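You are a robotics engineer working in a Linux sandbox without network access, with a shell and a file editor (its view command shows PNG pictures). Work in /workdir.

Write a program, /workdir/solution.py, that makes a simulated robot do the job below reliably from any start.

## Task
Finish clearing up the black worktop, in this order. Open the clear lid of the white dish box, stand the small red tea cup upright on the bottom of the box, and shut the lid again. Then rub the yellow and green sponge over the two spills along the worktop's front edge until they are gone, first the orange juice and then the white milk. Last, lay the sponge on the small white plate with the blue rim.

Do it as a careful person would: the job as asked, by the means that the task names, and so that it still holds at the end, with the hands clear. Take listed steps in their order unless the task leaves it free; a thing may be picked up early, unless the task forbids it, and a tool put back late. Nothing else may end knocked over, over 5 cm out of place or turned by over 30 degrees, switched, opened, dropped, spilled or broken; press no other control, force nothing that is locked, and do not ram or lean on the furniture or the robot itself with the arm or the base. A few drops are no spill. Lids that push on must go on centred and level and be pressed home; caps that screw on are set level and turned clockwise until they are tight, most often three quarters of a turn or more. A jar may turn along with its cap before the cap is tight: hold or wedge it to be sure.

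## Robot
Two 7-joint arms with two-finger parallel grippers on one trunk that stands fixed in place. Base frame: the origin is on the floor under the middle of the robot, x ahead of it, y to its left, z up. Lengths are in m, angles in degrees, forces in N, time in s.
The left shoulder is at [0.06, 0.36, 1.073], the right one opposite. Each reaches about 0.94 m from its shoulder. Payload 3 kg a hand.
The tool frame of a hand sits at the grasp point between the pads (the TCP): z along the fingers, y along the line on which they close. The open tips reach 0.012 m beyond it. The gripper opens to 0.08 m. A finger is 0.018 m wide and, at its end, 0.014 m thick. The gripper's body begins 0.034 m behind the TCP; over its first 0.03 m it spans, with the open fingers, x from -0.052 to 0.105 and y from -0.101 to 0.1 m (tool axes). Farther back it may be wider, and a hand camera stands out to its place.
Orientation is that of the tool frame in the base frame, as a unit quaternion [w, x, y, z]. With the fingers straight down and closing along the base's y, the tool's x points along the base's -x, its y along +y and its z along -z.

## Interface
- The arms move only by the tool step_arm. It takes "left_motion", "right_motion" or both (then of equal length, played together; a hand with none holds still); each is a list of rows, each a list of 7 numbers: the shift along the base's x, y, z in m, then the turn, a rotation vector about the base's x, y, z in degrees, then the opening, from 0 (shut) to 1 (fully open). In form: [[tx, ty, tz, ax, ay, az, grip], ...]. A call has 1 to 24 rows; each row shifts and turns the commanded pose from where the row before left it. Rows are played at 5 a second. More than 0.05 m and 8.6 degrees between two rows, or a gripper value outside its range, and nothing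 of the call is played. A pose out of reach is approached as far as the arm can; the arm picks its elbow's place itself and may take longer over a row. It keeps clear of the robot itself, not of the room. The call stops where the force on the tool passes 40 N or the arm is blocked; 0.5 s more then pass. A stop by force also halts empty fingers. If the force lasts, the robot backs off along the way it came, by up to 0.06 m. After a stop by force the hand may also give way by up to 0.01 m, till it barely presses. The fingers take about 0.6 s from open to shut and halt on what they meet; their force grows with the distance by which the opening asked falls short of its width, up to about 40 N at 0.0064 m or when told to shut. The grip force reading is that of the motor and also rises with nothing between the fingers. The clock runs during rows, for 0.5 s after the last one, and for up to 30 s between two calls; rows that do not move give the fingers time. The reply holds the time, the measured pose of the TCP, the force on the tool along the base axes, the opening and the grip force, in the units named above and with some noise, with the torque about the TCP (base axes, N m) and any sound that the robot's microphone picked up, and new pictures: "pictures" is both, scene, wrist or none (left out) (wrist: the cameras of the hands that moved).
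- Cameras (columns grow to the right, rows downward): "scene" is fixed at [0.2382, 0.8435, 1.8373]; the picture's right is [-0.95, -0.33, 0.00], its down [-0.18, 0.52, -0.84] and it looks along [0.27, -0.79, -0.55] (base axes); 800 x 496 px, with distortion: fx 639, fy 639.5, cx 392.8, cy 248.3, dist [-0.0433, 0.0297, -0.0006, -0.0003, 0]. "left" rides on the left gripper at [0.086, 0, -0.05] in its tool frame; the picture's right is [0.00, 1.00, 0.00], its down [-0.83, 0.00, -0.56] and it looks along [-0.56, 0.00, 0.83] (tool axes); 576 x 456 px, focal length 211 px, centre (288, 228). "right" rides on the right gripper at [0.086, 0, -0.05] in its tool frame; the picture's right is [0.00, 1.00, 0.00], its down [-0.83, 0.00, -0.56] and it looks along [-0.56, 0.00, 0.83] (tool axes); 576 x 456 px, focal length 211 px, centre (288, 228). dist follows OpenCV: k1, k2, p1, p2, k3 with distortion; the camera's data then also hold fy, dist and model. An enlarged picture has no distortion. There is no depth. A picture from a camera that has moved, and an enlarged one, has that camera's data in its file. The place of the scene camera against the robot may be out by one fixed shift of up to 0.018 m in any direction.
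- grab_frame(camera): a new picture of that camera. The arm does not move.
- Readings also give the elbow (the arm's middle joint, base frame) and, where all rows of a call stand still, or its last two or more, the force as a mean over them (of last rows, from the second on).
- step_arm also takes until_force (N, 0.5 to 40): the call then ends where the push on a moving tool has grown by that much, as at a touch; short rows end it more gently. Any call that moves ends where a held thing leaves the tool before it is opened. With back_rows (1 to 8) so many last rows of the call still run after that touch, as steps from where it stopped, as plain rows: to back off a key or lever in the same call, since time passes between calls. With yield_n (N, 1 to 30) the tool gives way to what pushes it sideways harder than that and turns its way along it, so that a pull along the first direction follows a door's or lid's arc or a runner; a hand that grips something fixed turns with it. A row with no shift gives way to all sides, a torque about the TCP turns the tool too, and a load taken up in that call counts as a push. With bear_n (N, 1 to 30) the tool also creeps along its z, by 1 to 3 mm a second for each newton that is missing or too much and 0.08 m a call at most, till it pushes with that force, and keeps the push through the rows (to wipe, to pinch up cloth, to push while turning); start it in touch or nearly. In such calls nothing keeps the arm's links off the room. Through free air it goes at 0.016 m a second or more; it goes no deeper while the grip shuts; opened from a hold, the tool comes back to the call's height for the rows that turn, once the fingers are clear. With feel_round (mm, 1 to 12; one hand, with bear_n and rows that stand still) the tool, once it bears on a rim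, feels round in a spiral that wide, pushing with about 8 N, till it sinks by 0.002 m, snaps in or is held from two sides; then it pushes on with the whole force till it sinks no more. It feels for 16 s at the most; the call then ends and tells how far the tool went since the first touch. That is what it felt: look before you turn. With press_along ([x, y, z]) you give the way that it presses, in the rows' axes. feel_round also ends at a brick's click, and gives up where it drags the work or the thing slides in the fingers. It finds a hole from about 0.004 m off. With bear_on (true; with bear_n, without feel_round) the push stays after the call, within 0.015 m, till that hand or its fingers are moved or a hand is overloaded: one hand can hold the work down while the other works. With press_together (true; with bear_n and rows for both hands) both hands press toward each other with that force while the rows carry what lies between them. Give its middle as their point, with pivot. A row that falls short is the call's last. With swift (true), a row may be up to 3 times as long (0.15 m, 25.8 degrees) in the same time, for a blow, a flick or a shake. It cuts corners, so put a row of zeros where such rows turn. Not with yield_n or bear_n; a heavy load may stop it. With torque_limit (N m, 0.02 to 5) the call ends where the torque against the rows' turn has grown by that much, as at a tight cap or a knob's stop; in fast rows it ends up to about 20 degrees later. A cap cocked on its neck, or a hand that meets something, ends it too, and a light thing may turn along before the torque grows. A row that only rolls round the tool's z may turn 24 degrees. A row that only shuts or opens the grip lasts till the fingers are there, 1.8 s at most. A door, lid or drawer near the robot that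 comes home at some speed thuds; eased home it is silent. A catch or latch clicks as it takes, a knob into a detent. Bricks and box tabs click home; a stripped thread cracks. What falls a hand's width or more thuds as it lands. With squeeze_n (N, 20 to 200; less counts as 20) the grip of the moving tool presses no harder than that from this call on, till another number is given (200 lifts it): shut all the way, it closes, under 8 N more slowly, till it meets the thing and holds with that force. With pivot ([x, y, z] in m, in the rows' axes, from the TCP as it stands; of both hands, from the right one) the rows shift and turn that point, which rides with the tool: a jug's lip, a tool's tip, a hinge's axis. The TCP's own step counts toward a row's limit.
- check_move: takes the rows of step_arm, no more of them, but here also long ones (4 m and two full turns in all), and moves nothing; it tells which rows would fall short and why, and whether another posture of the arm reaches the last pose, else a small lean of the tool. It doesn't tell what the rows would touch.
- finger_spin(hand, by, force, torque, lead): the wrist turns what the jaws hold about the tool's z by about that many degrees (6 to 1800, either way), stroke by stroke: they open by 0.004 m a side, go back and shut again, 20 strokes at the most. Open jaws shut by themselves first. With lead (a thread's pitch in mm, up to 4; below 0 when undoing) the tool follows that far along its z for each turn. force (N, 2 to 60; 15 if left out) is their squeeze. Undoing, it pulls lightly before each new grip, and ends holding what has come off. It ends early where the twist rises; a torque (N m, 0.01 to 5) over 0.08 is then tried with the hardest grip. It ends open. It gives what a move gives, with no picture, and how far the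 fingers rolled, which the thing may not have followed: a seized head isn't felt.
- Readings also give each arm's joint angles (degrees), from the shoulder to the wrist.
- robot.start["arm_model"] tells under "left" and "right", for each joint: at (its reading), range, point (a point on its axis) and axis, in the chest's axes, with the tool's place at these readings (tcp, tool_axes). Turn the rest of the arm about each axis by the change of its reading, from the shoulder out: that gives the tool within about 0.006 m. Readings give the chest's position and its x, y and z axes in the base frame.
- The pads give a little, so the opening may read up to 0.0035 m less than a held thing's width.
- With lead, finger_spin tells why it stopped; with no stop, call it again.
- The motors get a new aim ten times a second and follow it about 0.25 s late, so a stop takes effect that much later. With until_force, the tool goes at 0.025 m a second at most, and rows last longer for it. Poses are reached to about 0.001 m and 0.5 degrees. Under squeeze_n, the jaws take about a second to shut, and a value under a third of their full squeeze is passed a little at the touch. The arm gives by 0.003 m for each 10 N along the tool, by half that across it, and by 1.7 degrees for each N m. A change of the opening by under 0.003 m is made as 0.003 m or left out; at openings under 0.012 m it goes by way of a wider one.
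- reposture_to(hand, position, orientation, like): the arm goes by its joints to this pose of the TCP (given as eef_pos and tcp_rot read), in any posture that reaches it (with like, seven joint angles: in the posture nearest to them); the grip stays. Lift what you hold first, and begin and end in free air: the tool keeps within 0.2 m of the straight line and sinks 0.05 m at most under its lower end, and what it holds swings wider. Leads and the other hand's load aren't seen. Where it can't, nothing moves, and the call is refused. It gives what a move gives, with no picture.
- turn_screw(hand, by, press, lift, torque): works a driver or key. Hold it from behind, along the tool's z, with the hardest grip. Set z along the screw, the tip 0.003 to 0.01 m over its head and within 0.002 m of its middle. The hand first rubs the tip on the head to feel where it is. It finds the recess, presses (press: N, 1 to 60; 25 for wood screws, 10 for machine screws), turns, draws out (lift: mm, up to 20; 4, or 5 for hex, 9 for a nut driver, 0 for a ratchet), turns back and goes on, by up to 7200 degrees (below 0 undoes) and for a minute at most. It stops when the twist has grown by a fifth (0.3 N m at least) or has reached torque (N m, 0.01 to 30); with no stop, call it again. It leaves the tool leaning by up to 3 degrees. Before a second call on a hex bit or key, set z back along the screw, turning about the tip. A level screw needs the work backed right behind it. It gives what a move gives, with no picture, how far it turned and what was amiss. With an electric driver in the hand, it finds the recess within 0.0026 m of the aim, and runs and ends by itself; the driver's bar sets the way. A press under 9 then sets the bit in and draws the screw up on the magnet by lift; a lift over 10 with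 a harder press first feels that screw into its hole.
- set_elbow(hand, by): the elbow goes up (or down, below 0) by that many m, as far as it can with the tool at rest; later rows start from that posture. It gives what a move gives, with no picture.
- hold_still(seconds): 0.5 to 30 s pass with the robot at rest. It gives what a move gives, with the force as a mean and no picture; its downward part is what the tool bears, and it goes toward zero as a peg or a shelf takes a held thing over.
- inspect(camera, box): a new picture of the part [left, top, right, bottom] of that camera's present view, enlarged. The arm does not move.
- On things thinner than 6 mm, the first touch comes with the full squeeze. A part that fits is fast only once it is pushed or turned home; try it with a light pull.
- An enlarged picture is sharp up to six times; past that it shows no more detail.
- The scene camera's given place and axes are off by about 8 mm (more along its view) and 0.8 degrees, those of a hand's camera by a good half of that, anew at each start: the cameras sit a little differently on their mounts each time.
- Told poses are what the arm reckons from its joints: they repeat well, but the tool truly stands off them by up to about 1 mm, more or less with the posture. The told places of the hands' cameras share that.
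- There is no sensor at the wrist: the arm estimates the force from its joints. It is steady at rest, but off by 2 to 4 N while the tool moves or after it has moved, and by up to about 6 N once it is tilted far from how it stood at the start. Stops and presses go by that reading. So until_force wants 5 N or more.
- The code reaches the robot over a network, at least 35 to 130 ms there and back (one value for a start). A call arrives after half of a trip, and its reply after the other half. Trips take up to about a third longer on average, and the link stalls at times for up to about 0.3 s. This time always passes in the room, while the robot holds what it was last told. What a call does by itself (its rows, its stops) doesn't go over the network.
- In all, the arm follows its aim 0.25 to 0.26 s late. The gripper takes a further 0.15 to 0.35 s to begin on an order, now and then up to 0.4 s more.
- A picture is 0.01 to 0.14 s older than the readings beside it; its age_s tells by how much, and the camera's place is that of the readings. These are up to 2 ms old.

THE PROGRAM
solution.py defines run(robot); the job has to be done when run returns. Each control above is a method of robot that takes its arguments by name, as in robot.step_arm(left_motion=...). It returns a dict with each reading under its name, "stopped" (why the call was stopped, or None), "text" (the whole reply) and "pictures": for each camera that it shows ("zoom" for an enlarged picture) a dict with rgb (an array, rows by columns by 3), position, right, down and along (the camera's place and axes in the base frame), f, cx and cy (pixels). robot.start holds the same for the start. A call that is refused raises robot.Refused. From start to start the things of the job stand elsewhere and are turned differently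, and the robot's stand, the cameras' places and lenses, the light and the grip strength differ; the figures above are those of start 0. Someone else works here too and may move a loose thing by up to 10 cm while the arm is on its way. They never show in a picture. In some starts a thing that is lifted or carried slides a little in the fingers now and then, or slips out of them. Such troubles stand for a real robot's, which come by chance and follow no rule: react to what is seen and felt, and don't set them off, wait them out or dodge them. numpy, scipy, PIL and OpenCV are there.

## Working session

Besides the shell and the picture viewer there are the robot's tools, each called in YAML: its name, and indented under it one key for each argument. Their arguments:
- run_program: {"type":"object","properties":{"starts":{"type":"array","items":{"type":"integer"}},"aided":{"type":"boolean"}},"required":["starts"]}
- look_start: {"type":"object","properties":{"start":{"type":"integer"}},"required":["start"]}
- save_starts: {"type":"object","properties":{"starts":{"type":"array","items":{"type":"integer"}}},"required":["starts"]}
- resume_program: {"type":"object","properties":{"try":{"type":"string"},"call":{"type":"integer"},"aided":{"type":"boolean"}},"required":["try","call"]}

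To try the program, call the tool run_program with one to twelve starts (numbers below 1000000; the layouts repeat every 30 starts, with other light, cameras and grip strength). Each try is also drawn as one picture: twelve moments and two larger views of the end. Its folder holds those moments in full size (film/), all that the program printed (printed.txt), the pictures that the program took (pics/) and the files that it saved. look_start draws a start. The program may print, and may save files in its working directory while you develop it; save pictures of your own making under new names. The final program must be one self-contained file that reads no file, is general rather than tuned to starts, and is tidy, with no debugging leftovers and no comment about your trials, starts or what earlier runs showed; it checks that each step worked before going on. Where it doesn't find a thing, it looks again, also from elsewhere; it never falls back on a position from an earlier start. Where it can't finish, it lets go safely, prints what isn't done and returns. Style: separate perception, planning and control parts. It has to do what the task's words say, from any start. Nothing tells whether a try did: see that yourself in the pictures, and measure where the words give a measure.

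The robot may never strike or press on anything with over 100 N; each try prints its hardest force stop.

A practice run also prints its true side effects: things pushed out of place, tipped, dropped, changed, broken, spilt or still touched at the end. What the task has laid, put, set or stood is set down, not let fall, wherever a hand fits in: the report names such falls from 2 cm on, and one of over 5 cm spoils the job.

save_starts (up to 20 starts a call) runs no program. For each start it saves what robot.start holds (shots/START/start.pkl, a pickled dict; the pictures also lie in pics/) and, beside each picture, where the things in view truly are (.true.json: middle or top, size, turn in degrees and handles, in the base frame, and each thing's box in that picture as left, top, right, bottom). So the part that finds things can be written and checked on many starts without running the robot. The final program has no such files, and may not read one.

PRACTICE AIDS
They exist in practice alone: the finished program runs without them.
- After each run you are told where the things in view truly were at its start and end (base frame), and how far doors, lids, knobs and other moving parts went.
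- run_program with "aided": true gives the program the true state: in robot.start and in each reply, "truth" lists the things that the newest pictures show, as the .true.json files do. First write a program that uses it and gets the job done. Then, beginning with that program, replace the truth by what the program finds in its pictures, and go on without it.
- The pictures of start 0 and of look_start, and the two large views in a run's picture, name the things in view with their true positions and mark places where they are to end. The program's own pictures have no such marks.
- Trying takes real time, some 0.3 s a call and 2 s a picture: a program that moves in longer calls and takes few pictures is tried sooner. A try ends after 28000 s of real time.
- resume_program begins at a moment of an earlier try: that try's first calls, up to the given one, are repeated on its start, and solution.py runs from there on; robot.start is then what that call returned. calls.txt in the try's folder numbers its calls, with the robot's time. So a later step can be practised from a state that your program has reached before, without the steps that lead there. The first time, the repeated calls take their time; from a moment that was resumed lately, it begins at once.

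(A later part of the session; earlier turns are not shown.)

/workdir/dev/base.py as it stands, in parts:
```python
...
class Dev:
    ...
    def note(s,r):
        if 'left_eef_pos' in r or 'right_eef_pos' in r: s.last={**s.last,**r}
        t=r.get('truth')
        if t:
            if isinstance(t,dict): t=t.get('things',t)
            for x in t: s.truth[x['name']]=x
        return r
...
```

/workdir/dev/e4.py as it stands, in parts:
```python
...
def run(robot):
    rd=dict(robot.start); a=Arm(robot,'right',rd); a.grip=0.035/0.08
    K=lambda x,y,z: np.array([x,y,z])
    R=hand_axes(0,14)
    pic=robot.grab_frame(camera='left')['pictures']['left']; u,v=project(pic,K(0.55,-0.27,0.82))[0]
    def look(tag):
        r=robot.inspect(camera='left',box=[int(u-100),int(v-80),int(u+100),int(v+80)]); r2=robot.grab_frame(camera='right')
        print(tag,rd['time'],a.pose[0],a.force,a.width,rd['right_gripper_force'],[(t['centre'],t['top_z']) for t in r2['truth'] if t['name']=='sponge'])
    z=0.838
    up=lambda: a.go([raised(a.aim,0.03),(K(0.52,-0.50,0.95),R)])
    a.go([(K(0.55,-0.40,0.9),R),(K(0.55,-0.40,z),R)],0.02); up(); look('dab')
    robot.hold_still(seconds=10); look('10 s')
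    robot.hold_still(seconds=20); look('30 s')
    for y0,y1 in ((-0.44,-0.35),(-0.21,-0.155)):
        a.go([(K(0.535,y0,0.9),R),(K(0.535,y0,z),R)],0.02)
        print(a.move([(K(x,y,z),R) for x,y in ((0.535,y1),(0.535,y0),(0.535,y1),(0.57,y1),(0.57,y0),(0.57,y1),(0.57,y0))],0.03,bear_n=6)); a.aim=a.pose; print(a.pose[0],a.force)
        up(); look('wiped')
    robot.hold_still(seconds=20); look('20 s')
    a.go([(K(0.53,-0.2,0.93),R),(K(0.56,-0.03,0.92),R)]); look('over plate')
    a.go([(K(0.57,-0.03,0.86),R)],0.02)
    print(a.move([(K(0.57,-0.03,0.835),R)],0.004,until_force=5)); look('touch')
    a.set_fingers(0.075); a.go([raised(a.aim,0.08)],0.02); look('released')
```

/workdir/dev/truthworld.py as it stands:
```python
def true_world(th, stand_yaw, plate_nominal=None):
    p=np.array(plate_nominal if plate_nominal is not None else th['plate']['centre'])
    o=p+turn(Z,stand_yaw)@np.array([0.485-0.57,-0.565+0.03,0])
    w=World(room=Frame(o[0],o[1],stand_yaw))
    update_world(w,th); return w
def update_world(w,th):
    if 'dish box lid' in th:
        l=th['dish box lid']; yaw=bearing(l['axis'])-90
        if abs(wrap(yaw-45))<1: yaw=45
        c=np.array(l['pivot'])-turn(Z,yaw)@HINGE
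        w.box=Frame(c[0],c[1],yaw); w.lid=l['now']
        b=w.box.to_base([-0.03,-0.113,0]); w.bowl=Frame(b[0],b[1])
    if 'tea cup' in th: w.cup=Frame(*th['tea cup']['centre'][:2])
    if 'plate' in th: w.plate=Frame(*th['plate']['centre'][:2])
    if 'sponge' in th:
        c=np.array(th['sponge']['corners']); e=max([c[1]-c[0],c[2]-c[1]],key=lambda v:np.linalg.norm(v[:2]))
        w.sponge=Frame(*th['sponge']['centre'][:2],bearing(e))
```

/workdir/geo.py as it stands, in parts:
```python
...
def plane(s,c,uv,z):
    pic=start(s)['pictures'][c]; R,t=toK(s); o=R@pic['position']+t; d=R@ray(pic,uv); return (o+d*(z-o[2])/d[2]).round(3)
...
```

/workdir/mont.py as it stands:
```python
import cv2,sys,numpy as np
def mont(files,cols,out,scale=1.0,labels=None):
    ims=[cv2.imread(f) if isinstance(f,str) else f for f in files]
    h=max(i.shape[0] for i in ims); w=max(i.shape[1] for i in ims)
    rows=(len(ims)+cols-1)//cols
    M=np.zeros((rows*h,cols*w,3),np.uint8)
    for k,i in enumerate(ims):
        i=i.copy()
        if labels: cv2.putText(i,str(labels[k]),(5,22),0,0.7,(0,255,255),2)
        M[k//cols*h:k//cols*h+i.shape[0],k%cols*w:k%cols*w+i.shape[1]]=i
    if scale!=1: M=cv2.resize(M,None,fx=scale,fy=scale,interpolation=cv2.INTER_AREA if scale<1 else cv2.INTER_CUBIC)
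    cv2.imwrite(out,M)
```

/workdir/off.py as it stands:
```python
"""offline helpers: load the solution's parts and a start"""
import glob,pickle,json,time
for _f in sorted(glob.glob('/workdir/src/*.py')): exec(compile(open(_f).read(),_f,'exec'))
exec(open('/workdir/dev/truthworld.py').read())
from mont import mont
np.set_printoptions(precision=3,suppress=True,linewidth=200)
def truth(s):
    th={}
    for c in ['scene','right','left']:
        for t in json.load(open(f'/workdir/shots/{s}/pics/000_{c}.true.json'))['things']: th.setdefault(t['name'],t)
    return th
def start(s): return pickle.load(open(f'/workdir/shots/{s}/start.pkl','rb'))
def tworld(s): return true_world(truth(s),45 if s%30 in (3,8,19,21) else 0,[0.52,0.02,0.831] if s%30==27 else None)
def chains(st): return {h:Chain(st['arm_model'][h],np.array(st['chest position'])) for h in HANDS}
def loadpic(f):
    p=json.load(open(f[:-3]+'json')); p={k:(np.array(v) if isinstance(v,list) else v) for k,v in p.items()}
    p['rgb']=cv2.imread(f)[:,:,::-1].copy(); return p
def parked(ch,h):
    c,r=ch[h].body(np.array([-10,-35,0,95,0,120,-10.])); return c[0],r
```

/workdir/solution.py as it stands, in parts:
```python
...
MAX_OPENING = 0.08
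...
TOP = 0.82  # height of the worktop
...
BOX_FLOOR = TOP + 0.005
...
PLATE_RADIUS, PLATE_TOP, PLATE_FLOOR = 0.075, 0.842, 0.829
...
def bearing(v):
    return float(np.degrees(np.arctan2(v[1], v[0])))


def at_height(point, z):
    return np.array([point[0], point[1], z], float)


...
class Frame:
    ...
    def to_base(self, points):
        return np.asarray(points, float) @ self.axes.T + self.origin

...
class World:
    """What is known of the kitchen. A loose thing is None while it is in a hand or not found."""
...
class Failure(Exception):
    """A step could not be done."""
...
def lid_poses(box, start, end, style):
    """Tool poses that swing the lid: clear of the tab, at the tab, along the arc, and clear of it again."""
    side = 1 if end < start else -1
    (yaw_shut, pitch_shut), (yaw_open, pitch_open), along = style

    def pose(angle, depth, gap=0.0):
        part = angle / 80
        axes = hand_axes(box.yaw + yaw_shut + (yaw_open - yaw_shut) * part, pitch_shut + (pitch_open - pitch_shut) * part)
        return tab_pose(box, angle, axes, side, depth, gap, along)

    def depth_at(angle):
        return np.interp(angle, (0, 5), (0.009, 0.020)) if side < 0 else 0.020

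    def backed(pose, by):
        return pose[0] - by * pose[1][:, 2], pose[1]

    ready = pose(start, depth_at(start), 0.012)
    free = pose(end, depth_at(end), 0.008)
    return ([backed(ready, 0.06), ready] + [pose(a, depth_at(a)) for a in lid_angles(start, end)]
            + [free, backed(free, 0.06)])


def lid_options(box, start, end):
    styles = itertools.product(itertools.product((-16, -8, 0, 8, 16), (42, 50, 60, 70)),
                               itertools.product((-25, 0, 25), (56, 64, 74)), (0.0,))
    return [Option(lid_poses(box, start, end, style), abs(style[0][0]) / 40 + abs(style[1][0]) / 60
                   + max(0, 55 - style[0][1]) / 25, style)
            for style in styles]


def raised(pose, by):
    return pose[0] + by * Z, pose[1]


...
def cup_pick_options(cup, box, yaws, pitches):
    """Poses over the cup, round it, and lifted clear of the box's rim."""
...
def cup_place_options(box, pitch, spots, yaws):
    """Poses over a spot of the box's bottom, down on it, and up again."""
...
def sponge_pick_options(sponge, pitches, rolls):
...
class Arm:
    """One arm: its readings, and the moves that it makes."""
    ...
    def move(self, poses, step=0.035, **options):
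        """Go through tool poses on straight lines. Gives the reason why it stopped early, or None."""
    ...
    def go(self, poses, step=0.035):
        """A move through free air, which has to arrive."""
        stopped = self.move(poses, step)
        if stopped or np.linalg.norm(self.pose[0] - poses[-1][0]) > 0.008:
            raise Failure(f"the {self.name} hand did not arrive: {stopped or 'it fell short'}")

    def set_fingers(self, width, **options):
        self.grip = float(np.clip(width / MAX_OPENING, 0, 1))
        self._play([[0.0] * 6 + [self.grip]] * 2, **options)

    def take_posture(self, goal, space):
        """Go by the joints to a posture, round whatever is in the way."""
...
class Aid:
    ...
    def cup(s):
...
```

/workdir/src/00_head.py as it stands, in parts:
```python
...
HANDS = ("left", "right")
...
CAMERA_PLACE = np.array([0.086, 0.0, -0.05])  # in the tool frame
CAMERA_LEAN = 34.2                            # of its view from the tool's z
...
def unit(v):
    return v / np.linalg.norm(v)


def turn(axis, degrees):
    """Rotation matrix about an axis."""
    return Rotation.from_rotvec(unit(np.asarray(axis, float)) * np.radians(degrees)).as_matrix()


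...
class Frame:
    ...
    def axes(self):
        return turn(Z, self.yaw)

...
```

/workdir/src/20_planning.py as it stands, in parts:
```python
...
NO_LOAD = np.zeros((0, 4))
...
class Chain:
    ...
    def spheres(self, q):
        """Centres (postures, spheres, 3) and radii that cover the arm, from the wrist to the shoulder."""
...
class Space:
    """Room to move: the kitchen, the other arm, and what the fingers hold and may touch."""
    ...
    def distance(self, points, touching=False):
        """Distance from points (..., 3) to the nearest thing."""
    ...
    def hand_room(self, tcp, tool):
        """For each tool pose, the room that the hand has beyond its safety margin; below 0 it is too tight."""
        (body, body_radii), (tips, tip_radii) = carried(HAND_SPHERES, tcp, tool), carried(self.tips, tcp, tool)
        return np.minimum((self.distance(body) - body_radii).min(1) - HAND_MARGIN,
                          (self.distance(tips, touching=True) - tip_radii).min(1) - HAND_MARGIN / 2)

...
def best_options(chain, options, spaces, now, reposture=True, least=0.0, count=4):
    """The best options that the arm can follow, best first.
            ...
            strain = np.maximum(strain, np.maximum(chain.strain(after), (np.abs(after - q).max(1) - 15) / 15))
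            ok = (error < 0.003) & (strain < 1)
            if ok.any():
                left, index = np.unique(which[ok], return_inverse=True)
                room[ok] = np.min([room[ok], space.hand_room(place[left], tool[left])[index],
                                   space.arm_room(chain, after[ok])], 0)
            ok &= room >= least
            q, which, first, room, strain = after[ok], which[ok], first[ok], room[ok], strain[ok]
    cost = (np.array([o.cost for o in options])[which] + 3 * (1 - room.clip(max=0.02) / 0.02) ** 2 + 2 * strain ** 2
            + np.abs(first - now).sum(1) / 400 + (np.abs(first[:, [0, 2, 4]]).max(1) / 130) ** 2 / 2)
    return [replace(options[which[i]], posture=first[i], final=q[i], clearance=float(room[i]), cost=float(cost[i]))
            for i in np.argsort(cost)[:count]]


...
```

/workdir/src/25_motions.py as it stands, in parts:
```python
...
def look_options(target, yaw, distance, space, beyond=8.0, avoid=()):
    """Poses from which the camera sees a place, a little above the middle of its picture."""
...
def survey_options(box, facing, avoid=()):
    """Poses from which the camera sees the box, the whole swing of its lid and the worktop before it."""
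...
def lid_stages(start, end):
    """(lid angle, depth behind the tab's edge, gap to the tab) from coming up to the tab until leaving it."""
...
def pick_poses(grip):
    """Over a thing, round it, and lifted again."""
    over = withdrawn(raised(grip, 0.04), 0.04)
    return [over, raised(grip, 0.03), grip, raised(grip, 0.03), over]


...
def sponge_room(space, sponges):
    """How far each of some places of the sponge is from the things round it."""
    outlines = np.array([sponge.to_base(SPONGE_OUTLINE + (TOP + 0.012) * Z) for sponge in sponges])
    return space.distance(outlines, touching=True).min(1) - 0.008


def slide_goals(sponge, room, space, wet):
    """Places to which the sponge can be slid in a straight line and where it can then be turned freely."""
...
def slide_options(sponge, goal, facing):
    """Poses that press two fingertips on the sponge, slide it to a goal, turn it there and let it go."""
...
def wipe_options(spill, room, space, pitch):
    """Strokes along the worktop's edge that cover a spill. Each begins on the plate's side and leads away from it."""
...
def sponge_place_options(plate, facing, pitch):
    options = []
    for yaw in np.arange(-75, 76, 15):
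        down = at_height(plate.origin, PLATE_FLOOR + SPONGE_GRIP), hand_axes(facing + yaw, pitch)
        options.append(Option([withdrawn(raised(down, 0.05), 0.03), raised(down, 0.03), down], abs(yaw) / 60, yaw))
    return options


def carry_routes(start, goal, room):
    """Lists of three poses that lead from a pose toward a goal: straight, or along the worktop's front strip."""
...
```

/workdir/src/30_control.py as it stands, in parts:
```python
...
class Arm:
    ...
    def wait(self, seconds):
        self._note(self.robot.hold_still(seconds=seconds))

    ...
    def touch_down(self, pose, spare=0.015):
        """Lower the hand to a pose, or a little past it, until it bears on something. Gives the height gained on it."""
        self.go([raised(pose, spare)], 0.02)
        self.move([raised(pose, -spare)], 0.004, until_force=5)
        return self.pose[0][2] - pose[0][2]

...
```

```bash
cd /workdir && cat > src/10_perception.py <<'E'

# ======================================================================================
# Perception: the hands' cameras, and fitting shapes to their pictures
# ======================================================================================

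CAMERA_AXES = turn(Y, -CAMERA_LEAN) @ np.array([Y, -X, Z]).T  # right, down and along, in the tool frame


def sample(image, pixels):
    return ndimage.map_coordinates(image, [pixels[..., 1], pixels[..., 0]], order=1, mode="nearest")


class View:
    """A picture with the place of its camera. `clear` marks the pixels that the hand does not hide."""

    def __init__(self, picture, place, axes, gains=1.0):
        self.rgb = picture["rgb"].astype(np.float32) * np.float32(gains)
        self.grey = cv2.GaussianBlur(self.rgb.mean(2), (0, 0), 0.6)
        self.place, self.axes = place, axes
        self.focal, self.centre = picture["f"], np.array([picture["cx"], picture["cy"]]) - 0.5
        self.clear = np.ones(self.grey.shape, np.uint8)
        self.clear[[0, 1, -2, -1]] = self.clear[:, [0, 1, -2, -1]] = 0

    def project(self, points):
        local = (np.asarray(points) - self.place) @ self.axes
        return self.centre + self.focal * local[..., :2] / local[..., 2:].clip(1e-3)

    def ground(self, pixels, z):
        """Where the rays through pixels meet a level plane."""
        flat = (np.asarray(pixels) - self.centre) / self.focal
        rays = np.concatenate([flat, np.ones_like(flat[..., :1])], -1) @ self.axes.T
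        return self.place + rays * (z - self.place[2]) / rays[..., 2:].clip(max=-1e-3)

    def shows(self, pixels):
        return sample(self.clear, pixels) > 0

    def cover(self, bodies, margin=0):
        """Mask of the pixels that convex bodies cover, each given by its corners."""
        mask = np.zeros_like(self.clear)
        for corners in bodies:
            pixels = self.project(corners).clip(-3000, 3000)
            cv2.fillConvexPoly(mask, cv2.convexHull(pixels.round().astype(np.int32)), 1)
        return cv2.dilate(mask, np.ones((2 * margin + 1, 2 * margin + 1), np.uint8)) > 0


def corners_of(*spans):
    return np.array(list(itertools.product(*spans)), float)


def edge(start, end, bright, count):
    """Samples (point, direction, way to the brighter side) along a straight edge."""
    start, end = np.asarray(start, float), np.asarray(end, float)
    return np.array([(point, unit(end - start), bright) for point in np.linspace(start, end, count)])


def placed(edges, axes, origin):
    out = edges @ axes.T
    out[:, 0] += origin
    return out


def across(view, edges):
    """Pixels of edge samples, and unit normals in the picture that point to their brighter side."""
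    points, along, bright = np.moveaxis(edges, -2, 0)
    pixels = view.project(points)
    normals = (view.project(points + 1e-3 * along) - pixels)[..., ::-1] * [1, -1]
    normals *= np.sign(((view.project(points + 1e-3 * bright) - pixels) * normals).sum(-1, keepdims=True))
    return pixels, normals / (np.linalg.norm(normals, axis=-1, keepdims=True) + 1e-9)


def contrast(view, edges, reach):
    """For each edge sample, how much brighter its bright side is (-1 to 1); 0 where it is hidden."""
    pixels, normals = across(view, edges)
    bright, dark = sample(view.grey, pixels + reach * normals), sample(view.grey, pixels - reach * normals)
    return (bright - dark) / (bright + dark + 30) * view.shows(pixels)


def fit_edges(views, model, guess, spread, reaches=(6, 3, 2)):
    """Move a model's edges onto the edges in pictures.

    model(values, view) gives the edge samples; `spread` is how far the values may be from the guess.
    Gives the values, and the share of the samples in sight that found their edge.
    """
    values, share = np.array(guess, float), 0.0
    for reach in reaches:
        steps, rows, gaps, seen = np.arange(-reach - 1, reach + 1.01, 0.25), [], [], 0
        for view in views:
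            edges = model(values, view)
            pixels, normals = across(view, edges)
            line = pixels[:, None] + steps[:, None] * normals[:, None]
            profile = sample(view.grey, line)
            rise = (profile[:, 8:] - profile[:, :-8]) / np.sqrt((profile[:, 8:] + profile[:, :-8] + 30) * 250)
            best = (rise * (1 - 0.4 * (steps[4:-4] / reach) ** 2)).argmax(1)
            visible = view.shows(line).all(1)
            found = visible & (rise[np.arange(len(best)), best] > 0.03)
            moved = [view.project(model(values + delta, view)[:, 0]) for delta in np.diag(spread) / 100]
            rows.append(np.stack([((m - pixels) * normals).sum(1) * 100 for m in moved], 1)[found])
            gaps.append(steps[4:-4][best][found])
            seen += visible.sum()
        rows, gaps = np.concatenate(rows), np.concatenate(gaps)
        change = np.zeros(len(values))
        for scale in np.geomspace(reach, 0.6, 5):
            weighted = rows.T / (1 + ((gaps - rows @ change) / scale) ** 2)
            change = np.linalg.solve(weighted @ rows + np.eye(len(values)), weighted @ gaps + (guess - values) / spread)
        values = values + change * spread
        share = (np.abs(gaps - rows @ change) < 1.2).sum() / max(seen, 20)
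    return values, share


class Camera:
    """A hand's camera. How it truly sits on its mount is measured on the fingers that it sees."""

    def __init__(self, picture, opening):
        fingers = [np.concatenate([edge((0.0088, side * (opening / 2 + PAD[0]), -0.007),
                                        (0.0088, side * (opening / 2 + PAD[0]), 0.007), side * Y, 14),
                                   edge((0.007, side * (opening / 2 + PAD[1]), PAD[2]),
                                        (-0.006, side * (opening / 2 + PAD[1]), PAD[2]), side * Y, 14)])
                   for side in (-1, 1)]
        edges = np.concatenate(fingers)
        view = View(picture, CAMERA_PLACE, CAMERA_AXES)

        def model(values, _):
            twist = Rotation.from_rotvec(np.radians(values[3:])).as_matrix().T
            return placed(edges, twist, CAMERA_PLACE - twist @ (CAMERA_PLACE + values[:3]))

        shifts = corners_of(*[np.arange(-0.012, 0.0121, 0.001)] * 3)
        tried = edges - shifts[:, None, None] * np.array([1, 0, 0])[:, None]
        shift = shifts[np.minimum(contrast(view, tried, 2.0), 0.35).sum(1).argmax()]
        values, self.share = fit_edges([view], model, [*shift, 0, 0, 0], np.array([0.004] * 3 + [0.4] * 3), (3, 2, 2))
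        self.shift, self.twist = values[:3], Rotation.from_rotvec(np.radians(values[3:])).as_matrix()
        pixels, normals = across(view, model(values, view))
        white = np.median([sample(view.rgb[..., c], pixels + 4 * normals) for c in range(3)], 1)
        self.gains = white.mean() / white

    def view(self, picture, opening):
        tool = np.array([picture["right"], picture["down"], picture["along"]]).T @ CAMERA_AXES.T
        tcp = picture["position"] - tool @ CAMERA_PLACE
        view = View(picture, picture["position"] + tool @ self.shift, tool @ self.twist @ CAMERA_AXES, self.gains)
        view.tcp, view.tool = tcp, tool
        tip = corners_of((-0.009, 0.009), (-0.001, 0.014), (-0.009, 0.012))
        shank = np.concatenate([corners_of((-0.01, 0.01), (0.005, 0.017), [-0.009]),
                                corners_of((-0.011, 0.011), (0.0, 0.028), [-0.036])])
        hand = [(part + opening / 2 * Y) * [1, side, 1] for part in (tip, shank) for side in (-1, 1)]
        hand.append(corners_of((0.0, 0.022), (-0.1, 0.1), (-0.045, -0.034)))
        view.clear[view.cover([tcp + part @ tool.T for part in hand], 3)] = 0
        return view

PAD=[0.0075,0.0062,-0.0088]
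E
cat > t5.py <<'E'
from off import *
for it in range(3):
    C=[]
    t=time.time()
    for s in range(30):
        st=start(s)
        for h in HANDS:
            c=Camera(st['pictures'][h],0.08); C.append([*c.shift*1000,*np.degrees(Rotation.from_matrix(c.twist).as_rotvec()),c.share,*c.gains])
    C=np.array(C); print(PAD,time.time()-t); print(C.mean(0),C.std(0),C.min(0),C.max(0),sep='\n')
    break
print(C[:12])
ims=[]
for s in range(6):
    st=start(s); p=st['pictures']['left']; v=Camera(p,0.08).view(p,0.08)
    im=v.rgb.clip(0,255).astype(np.uint8)[:,:,::-1].copy()
    cv2.drawContours(im,cv2.findContours(v.clear,cv2.RETR_LIST,cv2.CHAIN_APPROX_NONE)[0],-1,(0,0,255),1); ims.append(im[250:])
mont(ims,3,'v/a.png')
E
python3 t5.py
```

```text
[0.0075, 0.0062, -0.0088] 21.23348903656006
[-2.67  -0.487 -1.103 -0.045  0.035  0.017  0.973  1.009  0.977  1.016]
[3.57  2.975 4.164 0.176 0.034 0.101 0.012 0.024 0.007 0.024]
[-11.255  -7.136 -11.446  -0.409  -0.032  -0.314   0.946   0.954   0.952   0.961]
[5.131 6.374 8.07  0.514 0.132 0.226 1.    1.077 0.994 1.071]
[[-0.974 -1.269 -0.899  0.101  0.077 -0.049  0.964  1.001  0.971  1.03 ]
 [-4.074 -0.454 -1.568  0.001  0.003  0.006  0.964  0.995  0.979  1.028]
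 [-8.462  1.129  5.905  0.209  0.009 -0.081  1.     0.993  0.974  1.035]
 [-7.04  -0.187 -0.487 -0.034  0.058  0.015  0.982  0.999  0.983  1.019]
 [-2.701  0.832  6.95  -0.104  0.02   0.045  0.964  1.035  0.968  0.998]
 [ 0.159  0.532 -3.001 -0.058 -0.01  -0.     0.982  1.014  0.984  1.003]
 [-5.534 -4.217  1.249 -0.228  0.011  0.142  0.982  1.038  0.967  0.997]
 [-3.73   1.297 -3.309 -0.09  -0.013  0.018  0.964  1.015  0.976  1.01 ]
 [-6.016 -0.179 -3.047  0.079  0.053 -0.016  1.     0.984  0.952  1.071]
 [-1.741 -2.247 -2.55   0.11   0.014 -0.049  1.     1.021  0.979  1.001]
 [-2.433  1.529 -5.825 -0.155  0.012  0.09   0.964  0.979  0.976  1.048]
 [-3.231 -6.152  1.213  0.095 -0.032 -0.044  0.964  1.011  0.979  1.012]]
```

View /workdir/v/a.png

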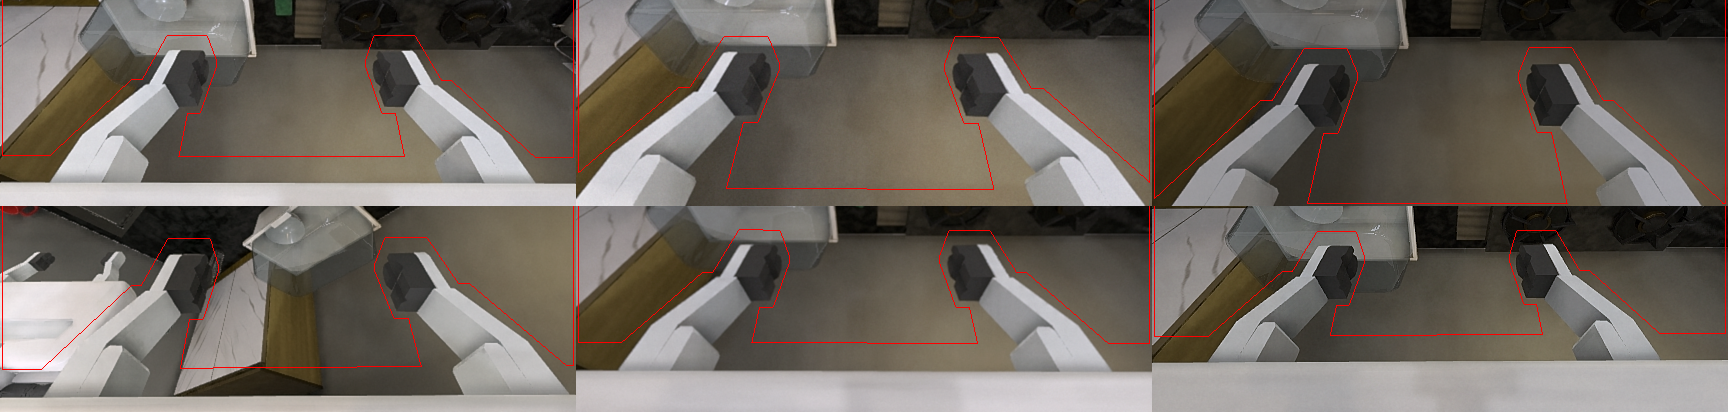

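```bash
cd /workdir && sed -i 's/side \* (opening \/ 2 + PAD\[0\]), -0.007)/side * (opening \/ 2 + PAD[0]), -0.004)/; s/side \* (opening \/ 2 + PAD\[0\]), 0.007)/side * (opening \/ 2 + PAD[0]), 0.0095)/' src/10_perception.py && cat > t5.py <<'E'
from off import *
def stats():
    C=[]
    for s in range(30):
        st=start(s)
        for h in HANDS:
            c=Camera(st['pictures'][h],0.08); C.append([*c.shift*1000,*np.degrees(Rotation.from_matrix(c.twist).as_rotvec()),c.share,*c.gains])
    C=np.array(C); print(PAD); print(C.mean(0),C.std(0),C.min(0),C.max(0),sep='\n')
po=loadpic('runs/016_start10/pics/000_right.png')
for P in ([0.009,0.0077,-0.0062],[0.0085,0.0075,-0.0062]):
    PAD[:]=P; stats()
    c=Camera(po,0.08); print('open',c.shift*1000,c.share)
    for n in ('017','022','035'):
        c=Camera(loadpic(f'runs/016_start10/pics/{n}_right.png'),0.0); print('shut',c.shift*1000,c.share)
E
python3 t5.py
```

```text
[0.009, 0.0077, -0.0062]
[-0.311 -0.503  0.121 -0.042  0.034  0.014  0.989  1.008  0.977  1.017]
[3.683 3.071 4.303 0.178 0.033 0.099 0.011 0.023 0.007 0.023]
[ -9.208  -7.368 -10.606  -0.403  -0.063  -0.285   0.964   0.96    0.954   0.961]
[7.726 6.572 9.605 0.523 0.131 0.216 1.    1.079 0.997 1.07 ]
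open [ 0.929 -3.244  2.855] 0.9821428571428571
shut [ 9.648 -3.697 -2.291] 1.0
shut [ 9.522 -3.66  -2.337] 1.0
shut [ 9.492 -3.705 -2.3  ] 1.0
[0.0085, 0.0075, -0.0062]
[-1.097 -0.496  0.31  -0.041  0.032  0.014  0.975  1.008  0.977  1.017]
[3.626 3.04  4.29  0.177 0.032 0.1   0.011 0.024 0.007 0.024]
[ -9.842  -7.3   -10.359  -0.381  -0.055  -0.286   0.964   0.954   0.953   0.96 ]
[6.772 6.532 9.733 0.543 0.113 0.245 1.    1.08  0.995 1.069]
open [ 0.085 -3.247  3.022] 0.9821428571428571
shut [ 5.247 -3.49  -0.927] 0.9642857142857143
shut [ 4.986 -3.483 -0.909] 0.9285714285714286
shut [ 5.035 -3.506 -0.888] 0.9285714285714286
```

```bash
cd /workdir && sed -i 's/^PAD=.*/PAD=[0.009,0.0077,-0.0062]/' src/10_perception.py && cat > src/40_job.py <<'E'

# ======================================================================================
# The job
# ======================================================================================

class Job:
    def __init__(self, robot):
        readings = dict(robot.start)
        self.robot = robot
        self.arms = [Arm(robot, name, readings) for name in HANDS]
        self.world = World()
        self.main = self.spare = None

    # ---- moving about

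    def space(self, arm, opening=None, touch=(), **changes):
        other = self.arms[self.arms[0] is arm]
        load = {"cup": cup_load, "sponge": sponge_load}[arm.holds](arm.grip_pitch) if arm.holds else NO_LOAD
        return Space(replace(self.world, **changes), other.spheres(), arm.width if opening is None else opening,
                     touch, load)

    def plan(self, arm, options, spaces, what, least=0.0):
        best = best_options(arm.chain, options, spaces, arm.joints, least=least)
        if not best:
            raise Failure(f"the {arm.name} arm has no way to {what}")
        return best[0]

    def begin(self, arm, options, spaces, what, least=0.0):
        """Choose among ways to do a step and bring the hand to where it begins."""
        free = self.space(arm)
        if arm.holds:
            options = sorted(options, key=lambda o: o.cost)
            routed = [replace(o, poses=route + o.poses, cost=o.cost + 0.1 * i) for o in options[:60]
                      for i, route in enumerate(carry_routes(arm.aim, o.poses[0], self.world.room))]
            best = best_options(arm.chain, routed, [free] * 3 + spaces, arm.joints, reposture=False, least=least)
            other = best_options(arm.chain, options, spaces, arm.joints, least=least)
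            if best and (not other or best[0].cost < other[0].cost + 3):
                arm.go(best[0].poses[:4])
                return replace(best[0], poses=best[0].poses[3:])
        option = self.plan(arm, options, spaces, what, least)
        arm.take_posture(option.posture, free)
        arm.go(option.poses[:1])
        return option

    def park(self, arm):
        if np.abs(arm.joints - PARKED).max() > 5:
            arm.take_posture(PARKED, self.space(arm))

    def look(self, arm, target, distance, avoid=()):
        space = self.space(arm)
        options = look_options(target, self.world.room.yaw, distance, space, 26.0 if arm.holds else 8.0, avoid)
        self.begin(arm, options, [space], "look", 0.005)
        return arm.view()

    # ---- the steps

    def survey(self):
        arm = self.main
        arm.set_fingers(MAX_OPENING)
        self.begin(arm, survey_options(self.world.box, self.world.room.yaw), [self.space(arm)], "see the box", 0.005)
        self.see("survey", arm.view())

    def swing_lid(self, end):
        arm, world = self.main, self.world
        start = world.lid
        arm.set_fingers(0.0)
        angles = [start] + [angle for angle, _, _ in lid_stages(start, end)] + [end]
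        spaces = [self.space(arm, touch=("lid", "rim"), lid=angle) for angle in angles]
        option = self.begin(arm, lid_options(world.box, start, end), spaces, "swing the lid", -0.003)
        self.see("tab", arm.view())
        poses = lid_poses(world.box, start, end, option.note)
        arm.go(poses[:2], 0.02)
        arm.go(poses[2:-3], 0.012)
        arm.go(poses[-3:-2], 0.005)
        print("lid force", arm.force)
        world.lid = end
        arm.go(poses[-2:], 0.02)
        self.see("tab after", arm.view())

    def move_cup(self):
        arm, world = self.main, self.world
        self.see("in box", self.look(arm, world.box.to_base([-0.02, 0, BOX_FLOOR]), 0.36))
        spaces = [self.space(arm, touch=("cup",))] * 3 + [self.space(arm, 0.055, cup=None)] * 2
        option = self.begin(arm, cup_pick_options(world.cup, world.room.yaw), spaces, "take the cup")
        self.see("over cup", arm.view())
        yaw, pitch = option.note
        poses = pick_poses((at_height(world.cup.origin, TOP + CUP_GRIP), option.poses[2][1]))
        arm.go(poses[:3], 0.02)
        self.see("at cup", arm.view())
        arm.set_fingers(0.0, squeeze_n=20)
        print("cup width", arm.width)
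        self.see("cup gripped", arm.view())
        arm.holds, arm.grip_pitch, world.cup = "cup", pitch, None
        arm.go(poses[3:], 0.02)
        self.see("cup held", arm.view())
        spaces = [self.space(arm, MAX_OPENING, ("worktop",))] * 2
        option = self.begin(arm, cup_place_options(world.box, world.bowl, pitch), spaces, "put the cup down")
        self.see("cup over box", arm.view())
        print("touch", arm.touch_down(option.poses[1]))
        self.see("cup down", arm.view())
        arm.set_fingers(MAX_OPENING)
        arm.holds = None
        arm.go([option.poses[0]], 0.025)
        self.see("cup placed", arm.view())

    def grasp_ways(self, sponges, **changes):
        arm = self.main
        spaces = [self.space(arm, MAX_OPENING, ("sponge", "worktop"), **changes)] * 5
        return [o for sponge in sponges for o in sponge_pick_options(sponge)], spaces

    def slide_sponge(self):
        world = self.world
        bare = self.space(self.main, touch=("worktop",), sponge=None)
        wet = np.concatenate([np.zeros((0, 3)), *world.spills.values()])
        options, spaces = self.grasp_ways(slide_goals(world.sponge, world.room, bare, wet), sponge=None)
        for option in options:
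            goal = option.note[0]
            option.cost += 3 * goal.distance(world.sponge) + abs(goal.yaw - world.sponge.yaw) / 120
        ways = best_options(self.main.chain, promising(options, spaces, 150), spaces, self.main.joints,
                            least=0.004, count=200)
        goals = {}
        for way in ways:
            goals.setdefault(way.note[0].yaw, way)
        choices = []
        for arm in self.arms:
            options = [replace(o, cost=o.cost + way.cost) for way in list(goals.values())[:4]
                       for o in slide_options(world.sponge, way.note[0], bearing(world.sponge.origin - arm.chain.shoulder))]
            spaces = ([self.space(arm, DRAG_OPENING, ("sponge", "worktop"))] * 3
                      + [self.space(arm, DRAG_OPENING, ("worktop",), sponge=None)] * 3)
            choices += [(o.cost + 1.0 * (arm is self.spare), arm, o)
                        for o in best_options(arm.chain, options, spaces, arm.joints, count=1)]
        if not choices:
            raise Failure("no hand can bring the sponge within reach")
        _, arm, option = min(choices, key=lambda choice: choice[0])
        print("slide", arm.name, option.note, option.cost, option.clearance)
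        self.park(self.arms[self.arms[0] is arm])
        arm.set_fingers(DRAG_OPENING)
        arm.take_posture(option.posture, self.space(arm))
        self.see("over sponge to slide", arm.view())
        arm.go(option.poses[:2], 0.02)
        arm.go(option.poses[2:3], 0.006)
        print("press", arm.force)
        arm.go(option.poses[3:5], 0.015)
        arm.go(option.poses[5:], 0.02)
        self.see("slid", arm.view())
        if arm is self.spare:
            self.park(arm)

    def take_sponge(self):
        arm, world = self.main, self.world
        arm.set_fingers(MAX_OPENING)
        self.see("sponge", self.look(arm, at_height(world.sponge.origin, TOP + 0.03), 0.28))
        options, spaces = self.grasp_ways([world.sponge])
        if not best_options(arm.chain, options, spaces, arm.joints, least=0.004):
            self.slide_sponge()
            arm.set_fingers(MAX_OPENING)
            options, spaces = self.grasp_ways([world.sponge])
        option = self.begin(arm, options, spaces, "take the sponge")
        self.see("over sponge", arm.view())
        arm.go(option.poses[:3], 0.02)
        arm.set_fingers(SPONGE_SQUEEZED)
        print("sponge grip", arm.width, arm.squeeze)
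        arm.holds, arm.grip_pitch, world.sponge = "sponge", option.note[1], None
        arm.go(option.poses[3:], 0.02)
        self.see("sponge held", arm.view())

    def wipe(self, name):
        arm, world = self.main, self.world
        space = self.space(arm, touch=("worktop",))
        options = wipe_options(world.spills[name], world.room, space, arm.grip_pitch)
        option = self.begin(arm, options, [space] * 16, f"wipe the {name}")
        print("wipe", option.note, option.cost, option.clearance)
        height = arm.touch_down(option.poses[1])
        print("touch", height)
        arm.aim = option.poses[1][0] + height * Z, option.poses[1][1]
        print(arm.move([raised(pose, height) for pose in option.poses[2:-1]], 0.02, bear_n=6), arm.force)
        arm.aim = arm.pose
        arm.go(option.poses[-1:], 0.02)
        view = self.look(arm, world.spills[name].mean(0), 0.2)
        self.see("wiped " + name, view)
        arm.wait(15)
        self.see("dried " + name, arm.view())

    def lay_sponge(self):
        arm, world = self.main, self.world
        self.see("plate", self.look(arm, at_height(world.plate.origin, PLATE_TOP), 0.22))
        spaces = [self.space(arm, 0.075, ("plate", "worktop"))] * 3
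        option = self.begin(arm, sponge_place_options(world.plate, world.room.yaw, arm.grip_pitch), spaces, "lay the sponge")
        self.see("over plate", arm.view())
        arm.go(option.poses[1:2], 0.02)
        print("touch", arm.touch_down(option.poses[2]))
        arm.set_fingers(0.075)
        arm.holds = None
        arm.go(option.poses[1::-1], 0.02)
        self.see("laid", arm.view())
        arm.set_fingers(MAX_OPENING)

    def run(self):
        self.first_look()
        juice = self.world.spills["orange juice"].mean(0)
        self.main, self.spare = sorted(self.arms, key=lambda arm: np.linalg.norm(arm.chain.shoulder - juice))
        self.park(self.spare)
        self.survey()
        self.swing_lid(LID_OPEN)
        self.survey()
        self.move_cup()
        self.survey()
        self.swing_lid(0.0)
        self.survey()
        self.take_sponge()
        self.wipe("orange juice")
        self.wipe("white milk")
        self.lay_sponge()
        self.survey()
E
cat >> src/20_planning.py <<'E'

def promising(options, spaces, count):
    """The options that are best by their own cost and by the room that the hand has."""
    if not options:
        return []
    room = np.min([space.hand_room(*(np.array([o.poses[i][k] for o in options]) for k in (0, 1)))
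                   for i, space in enumerate(spaces)], 0)
    return [options[i] for i in np.argsort([o.cost for o in options] + tightness(room))[:count]]


def tightness(room):
    return 3 * (1 - room.clip(max=0.02) / 0.02) ** 2

E
python3 - <<'E'
s=open('/workdir/src/20_planning.py').read()
s=s.replace("[which] + 3 * (1 - room.clip(max=0.02) / 0.02) ** 2 + 2 * strain ** 2","[which] + tightness(room) + 2 * strain ** 2")
open('/workdir/src/20_planning.py','w').write(s)
E
cat > dev/collect.py <<'E'
import pickle, time as _time, traceback
np.set_printoptions(precision=4,suppress=True,linewidth=200)
class Spy:
    """passes calls on and keeps the newest truth"""
    def __init__(s,robot):
        s._r=robot; s.start=robot.start; s.Refused=robot.Refused; s.th={t['name']:t for t in robot.start.get('truth',[])}; s.seen=[]
    def __getattr__(s,n):
        def call(**k):
            r=getattr(s._r,n)(**k)
            if r.get('stopped') and 'as much as was asked' not in r['stopped']: print('   STOP',n,r['stopped'])
            if 'truth' in r and r.get('pictures'):
                s.th.update({t['name']:t for t in r['truth']}); s.seen=[t['name'] for t in r['truth']]
            if r.get('pictures'): s.pic=r['pictures']
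            if 'time' in r: s.time=r['time']
            return r
        return call
class Collect(Job):
    log=[]
    def first_look(s):
        th=s.robot.th
        yaw=45 if th['dish box lid']['axis'][0]<-0.5 else 0
        s.world=w=true_world(th,yaw)
        K=lambda x,y: w.room.to_base([x-0.485,y+0.565,TOP])
        disc=[(x,y) for x in np.arange(-0.05,0.051,0.005) for y in np.arange(-0.05,0.051,0.005) if x*x+y*y<0.052**2]
        w.spills={'orange juice':np.array([K(0.55+x,-0.40+y) for x,y in disc]),'white milk':np.array([K(0.55+x,-0.18+y) for x,y in disc])}
    def see(s,tag,view):
        r=s.robot; (name,pic),=r.pic.items(); arm=s.arms[HANDS.index(name)]
        old=replace(s.world); update_world(s.world,r.th)
        for a in s.arms:
            if a.holds: setattr(s.world,a.holds,None)
        for n in ('box','cup','sponge','plate'):
            a,b=getattr(old,n),getattr(s.world,n)
            if a and b and a.distance(b)>0.003: print('   MOVED',n,round(a.distance(b),3),a,b)
        print(r.time,tag,'lid',s.world.lid,'aim error',(view.tcp-arm.aim[0])*1000,'cpu',round(_time.process_time()))
        if 'cup' in tag: print('      ',r.th['tea cup'])
        s.log.append(dict(tag=tag,hand=name,pic=pic,width=arm.width,holds=arm.holds,pitch=arm.grip_pitch,truth=dict(r.th),seen=r.seen,room=(s.world.room.x,s.world.room.y,s.world.room.yaw)))
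def run(robot):
    job=Collect(Spy(robot))
    try: job.run()
    except Failure as e: print('FAILED',e); traceback.print_exc()
    finally: pickle.dump(dict(start={k:v for k,v in robot.start.items()},log=job.log),open('views.pkl','wb'))
E
cat > mkc.sh <<'E'
#!/bin/bash
cd /workdir; cat src/*.py dev/truthworld.py "$@" > solution.py; python3 -m py_compile solution.py
E
chmod +x mkc.sh; ./mkc.sh dev/collect.py
```

```text
(no output)
```

run_program:
  starts: [12]
  aided: true

```text
start 12: the program ran to its end; ended at 111 s after 72 calls; force stops 0; side effects: none; picture: runs/017_start12/film.png
truly, at the start (base frame, m): dish box lid middle [0.737, -0.285, 1.081], turned to -0.0 degrees (shut 0.0, open 80.0); tea cup middle [0.499, -0.24, 0.842], turned -90.0 degrees; dish box top [0.74, -0.285, 0.825], turned -90.0 degrees; sponge middle [0.826, 0.015, 0.836]; plate middle [0.52, 0.02, 0.831], turned -90.0 degrees; cooker hood fan switch middle [0.552, 0.195, 1.559], slid to -0.0 (shut 0.0, open 0.014); cooker hood light switch middle [0.552, 0.235, 1.559], slid to -0.0 (shut 0.0, open 0.014)
truly, at the end (base frame, m): dish box lid middle [0.737, -0.285, 1.081], turned to -0.0 degrees (shut 0.0, open 80.0); tea cup middle [0.76, -0.244, 0.847], turned 174.0 degrees; dish box top [0.74, -0.285, 0.825], turned -90.0 degrees; sponge middle [0.826, 0.015, 0.836]; plate middle [0.52, 0.02, 0.831], turned -90.0 degrees; cooker hood light switch middle [0.552, 0.235, 1.559], slid to -0.0 (shut 0.0, open 0.014); cooker hood fan switch middle [0.552, 0.195, 1.559], slid to -0.0 (shut 0.0, open 0.014); dish box middle [0.74, -0.285, 0.904], turned -90.0 degrees; gas hob right knob middle [0.565, 0.335, 0.88], turned to 0.0 degrees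 (shut 0.0, open 160.0)
truly, parts that move: dish box lid turns from 0 (shut) to 80 (open) degrees: -0 at the start, -0 to 76.4 on the way, -0 at the end; cooker hood fan switch slides from 0 (shut) to 14 (open) mm: -0 at the start, -0 to -0 on the way, -0 at the end; cooker hood light switch slides from 0 (shut) to 14 (open) mm: -0 at the start, -0 to -0 on the way, -0 at the end; dish cupboard door turns from 0 (shut) to 88 (open) degrees: 0 at the start, 0 to 0 on the way, 0 at the end; bowl cupboard door turns from 0 (shut) to 92 (open) degrees: 0 at the start, 0 to 0 on the way, 0 at the end; gas hob right knob turns from 0 (shut) to 160 (open) degrees: 0 at the start, 0 to 0 on the way, 0 at the end
8.1 survey lid 76.4 aim error [ 0.1725 -0.9773  0.1861] cpu 4
42.6 in box lid 76.4 aim error [ 0.36   -0.7413  0.4158] cpu 4
48.7 over cup lid 76.4 aim error [ 0.1323 -0.7114  0.0375] cpu 4
       {'name': 'tea cup', 'centre': [0.499, -0.24, 0.842], 'size': [0.06, 0.06, 0.045], 'yaw': -90.0, 'tilt': 0, 'foot_top_z': [0.82, 0.865]}
50.5 at cup lid 76.4 aim error [ 0.3446 -0.9772  0.6389] cpu 4
       {'name': 'tea cup', 'centre': [0.499, -0.24, 0.842], 'size': [0.06, 0.06, 0.045], 'yaw': -90.0, 'tilt': 0, 'foot_top_z': [0.82, 0.865]}
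cup width 0.0529
52.9 cup gripped lid 76.4 aim error [ 0.3723 -0.6495 -0.0037] cpu 4
       {'name': 'tea cup', 'centre': [0.499, -0.24, 0.842], 'size': [0.06, 0.06, 0.045], 'yaw': -90.0, 'tilt': 0, 'foot_top_z': [0.82, 0.865]}
54.6 cup held lid 76.4 aim error [-0.2918 -1.0048 -0.1807] cpu 4
       {'name': 'tea cup', 'centre': [0.493, -0.242, 0.922], 'size': [0.06, 0.06, 0.045], 'yaw': -90.0, 'tilt': 0, 'foot_top_z': [0.899, 0.944]}
59.8 cup over box lid 76.4 aim error [ 0.7585 -0.6159  0.5445] cpu 5
       {'name': 'tea cup', 'centre': [0.76, -0.245, 1.041], 'size': [0.06, 0.06, 0.045], 'yaw': 180.0, 'tilt': 0, 'foot_top_z': [1.018, 1.063]}
touch -0.0014999999999999458
64.2 cup down lid 76.4 aim error [ 0.0522 -0.594   0.4019] cpu 5
       {'name': 'tea cup', 'centre': [0.76, -0.244, 0.849], 'size': [0.06, 0.06, 0.045], 'yaw': 174.0, 'tilt': 0, 'foot_top_z': [0.827, 0.872]}
68.0 cup placed lid 76.4 aim error [ 0.5067 -0.566   0.5047] cpu 5
       {'name': 'tea cup', 'centre': [0.76, -0.244, 0.847], 'size': [0.06, 0.06, 0.045], 'yaw': 174.0, 'tilt': 0, 'foot_top_z': [0.825, 0.87]}
74.0 survey lid 76.4 aim error [-0.0085 -0.7259 -0.1385] cpu 5
83.7 tab lid 76.4 aim error [-0.3755 -0.7589 -0.5743] cpu 7
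lid force [-2.4 -3.1  4.8]
97.3 tab after lid -0.0 aim error [ 0.1542 -0.6802  0.8469] cpu 7
103.6 survey lid -0.0 aim error [ 0.2436 -0.8011  0.6519] cpu 7
110.9 sponge lid -0.0 aim error [-0.1286 -0.1789  0.005 ] cpu 8
FAILED no hand can bring the sponge within reach
Traceback (most recent call last):
  File "solution.py", line 1232, in run
    try: job.run()
         ~~~~~~~^^
  File "solution.py", line 1172, in run
    self.take_sponge()
    ~~~~~~~~~~~~~~~~^^
  File "solution.py", line 1117, in take_sponge
    self.slide_sponge()
    ~~~~~~~~~~~~~~~~~^^
  File "solution.py", line 1095, in slide_sponge
    raise Failure("no hand can bring the sponge within reach")
<run_path>.Failure: no hand can bring the sponge within reach
```

```bash
cd /workdir && cat > t6.py <<'E'
from off import *
s=12
w=tworld(s); st=start(s); ch=chains(st)
w.cup=None
bare=Space(replace(w,sponge=None),parked(ch,'left'),0.08,('worktop',))
print(sponge_room(bare,[w.sponge]))
t=time.time(); g=slide_goals(w.sponge,w.room,bare,np.zeros((0,3))); print(len(g),time.time()-t)
options=[o for x in g for o in sponge_pick_options(x)]
spaces=[Space(replace(w,sponge=None),parked(ch,'left'),0.08,('worktop','sponge'))]*5
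for option in options:
    goal = option.note[0]
    option.cost += 3 * goal.distance(w.sponge) + abs(goal.yaw - w.sponge.yaw) / 120
print(time.time()-t)
p=promising(options,spaces,150); print(time.time()-t)
for o in p[:150:10]: print(o.note,o.cost,bearing(-o.poses[0][1][:,0]))
E
python3 t6.py
```

```text
[0.04]
2775 0.2496039867401123
0.9287679195404053
4.699549436569214
(Frame(x=np.float64(0.8259999999999997), y=np.float64(0.031000000000000125), yaw=np.float64(-130.95406264339834)), 14) 0.17300000000000038 -130.95406264339834
(Frame(x=np.float64(0.9009999999999997), y=np.float64(0.01500000000000011), yaw=np.float64(-145.95406264339834)), 14) 0.2249999999999992 -145.95406264339834
(Frame(x=np.float64(0.8259999999999997), y=np.float64(0.01500000000000011), yaw=np.float64(-115.95406264339834)), 14) 0.2500000000000007 -115.95406264339832
(Frame(x=np.float64(0.8259999999999997), y=np.float64(0.007000000000000103), yaw=np.float64(-115.95406264339834)), 14) 0.2739999999999997 -115.95406264339832
(Frame(x=np.float64(0.8859999999999997), y=np.float64(0.007000000000000103), yaw=np.float64(-145.95406264339834)), 14) 0.1815929514050578 -145.95406264339834
(Frame(x=np.float64(0.8409999999999997), y=np.float64(0.03900000000000013), yaw=np.float64(-115.95406264339834)), 14) 0.33490583018850945 -115.95406264339832
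(Frame(x=np.float64(0.9009999999999997), y=np.float64(0.023000000000000118), yaw=np.float64(-130.95406264339834)), 14) 0.3512763796775962 -130.95406264339834
(Frame(x=np.float64(0.7509999999999999), y=np.float64(0.03900000000000013), yaw=np.float64(-130.95406264339834)), 14) 0.36123928547132067 -130.95406264339834
(Frame(x=np.float64(0.8709999999999998), y=np.float64(0.007000000000000103), yaw=np.float64(-115.95406264339834)), 14) 0.38711673858431667 -115.95406264339832
(Frame(x=np.float64(0.8709999999999998), y=np.float64(0.03900000000000013), yaw=np.float64(-115.95406264339834)), 14) 0.4029999999999997 -115.95406264339832
(Frame(x=np.float64(0.8409999999999997), y=np.float64(0.007000000000000103), yaw=np.float64(-100.95406264339834)), 14) 0.42599999999999927 -100.95406264339834
(Frame(x=np.float64(0.9159999999999997), y=np.float64(0.031000000000000125), yaw=np.float64(-130.95406264339834)), 14) 0.3992334771686339 -130.95406264339834
(Frame(x=np.float64(0.8409999999999997), y=np.float64(0.031000000000000125), yaw=np.float64(-100.95406264339834)), 14) 0.44079513659838376 -100.95406264339834
(Frame(x=np.float64(0.8859999999999997), y=np.float64(0.031000000000000125), yaw=np.float64(-145.95406264339834)), 10) 0.4529567630217862 -145.95406264339834
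(Frame(x=np.float64(0.8559999999999998), y=np.float64(0.023000000000000118), yaw=np.float64(-100.95406264339834)), 14) 0.46814504817755964 -100.95406264339834
```

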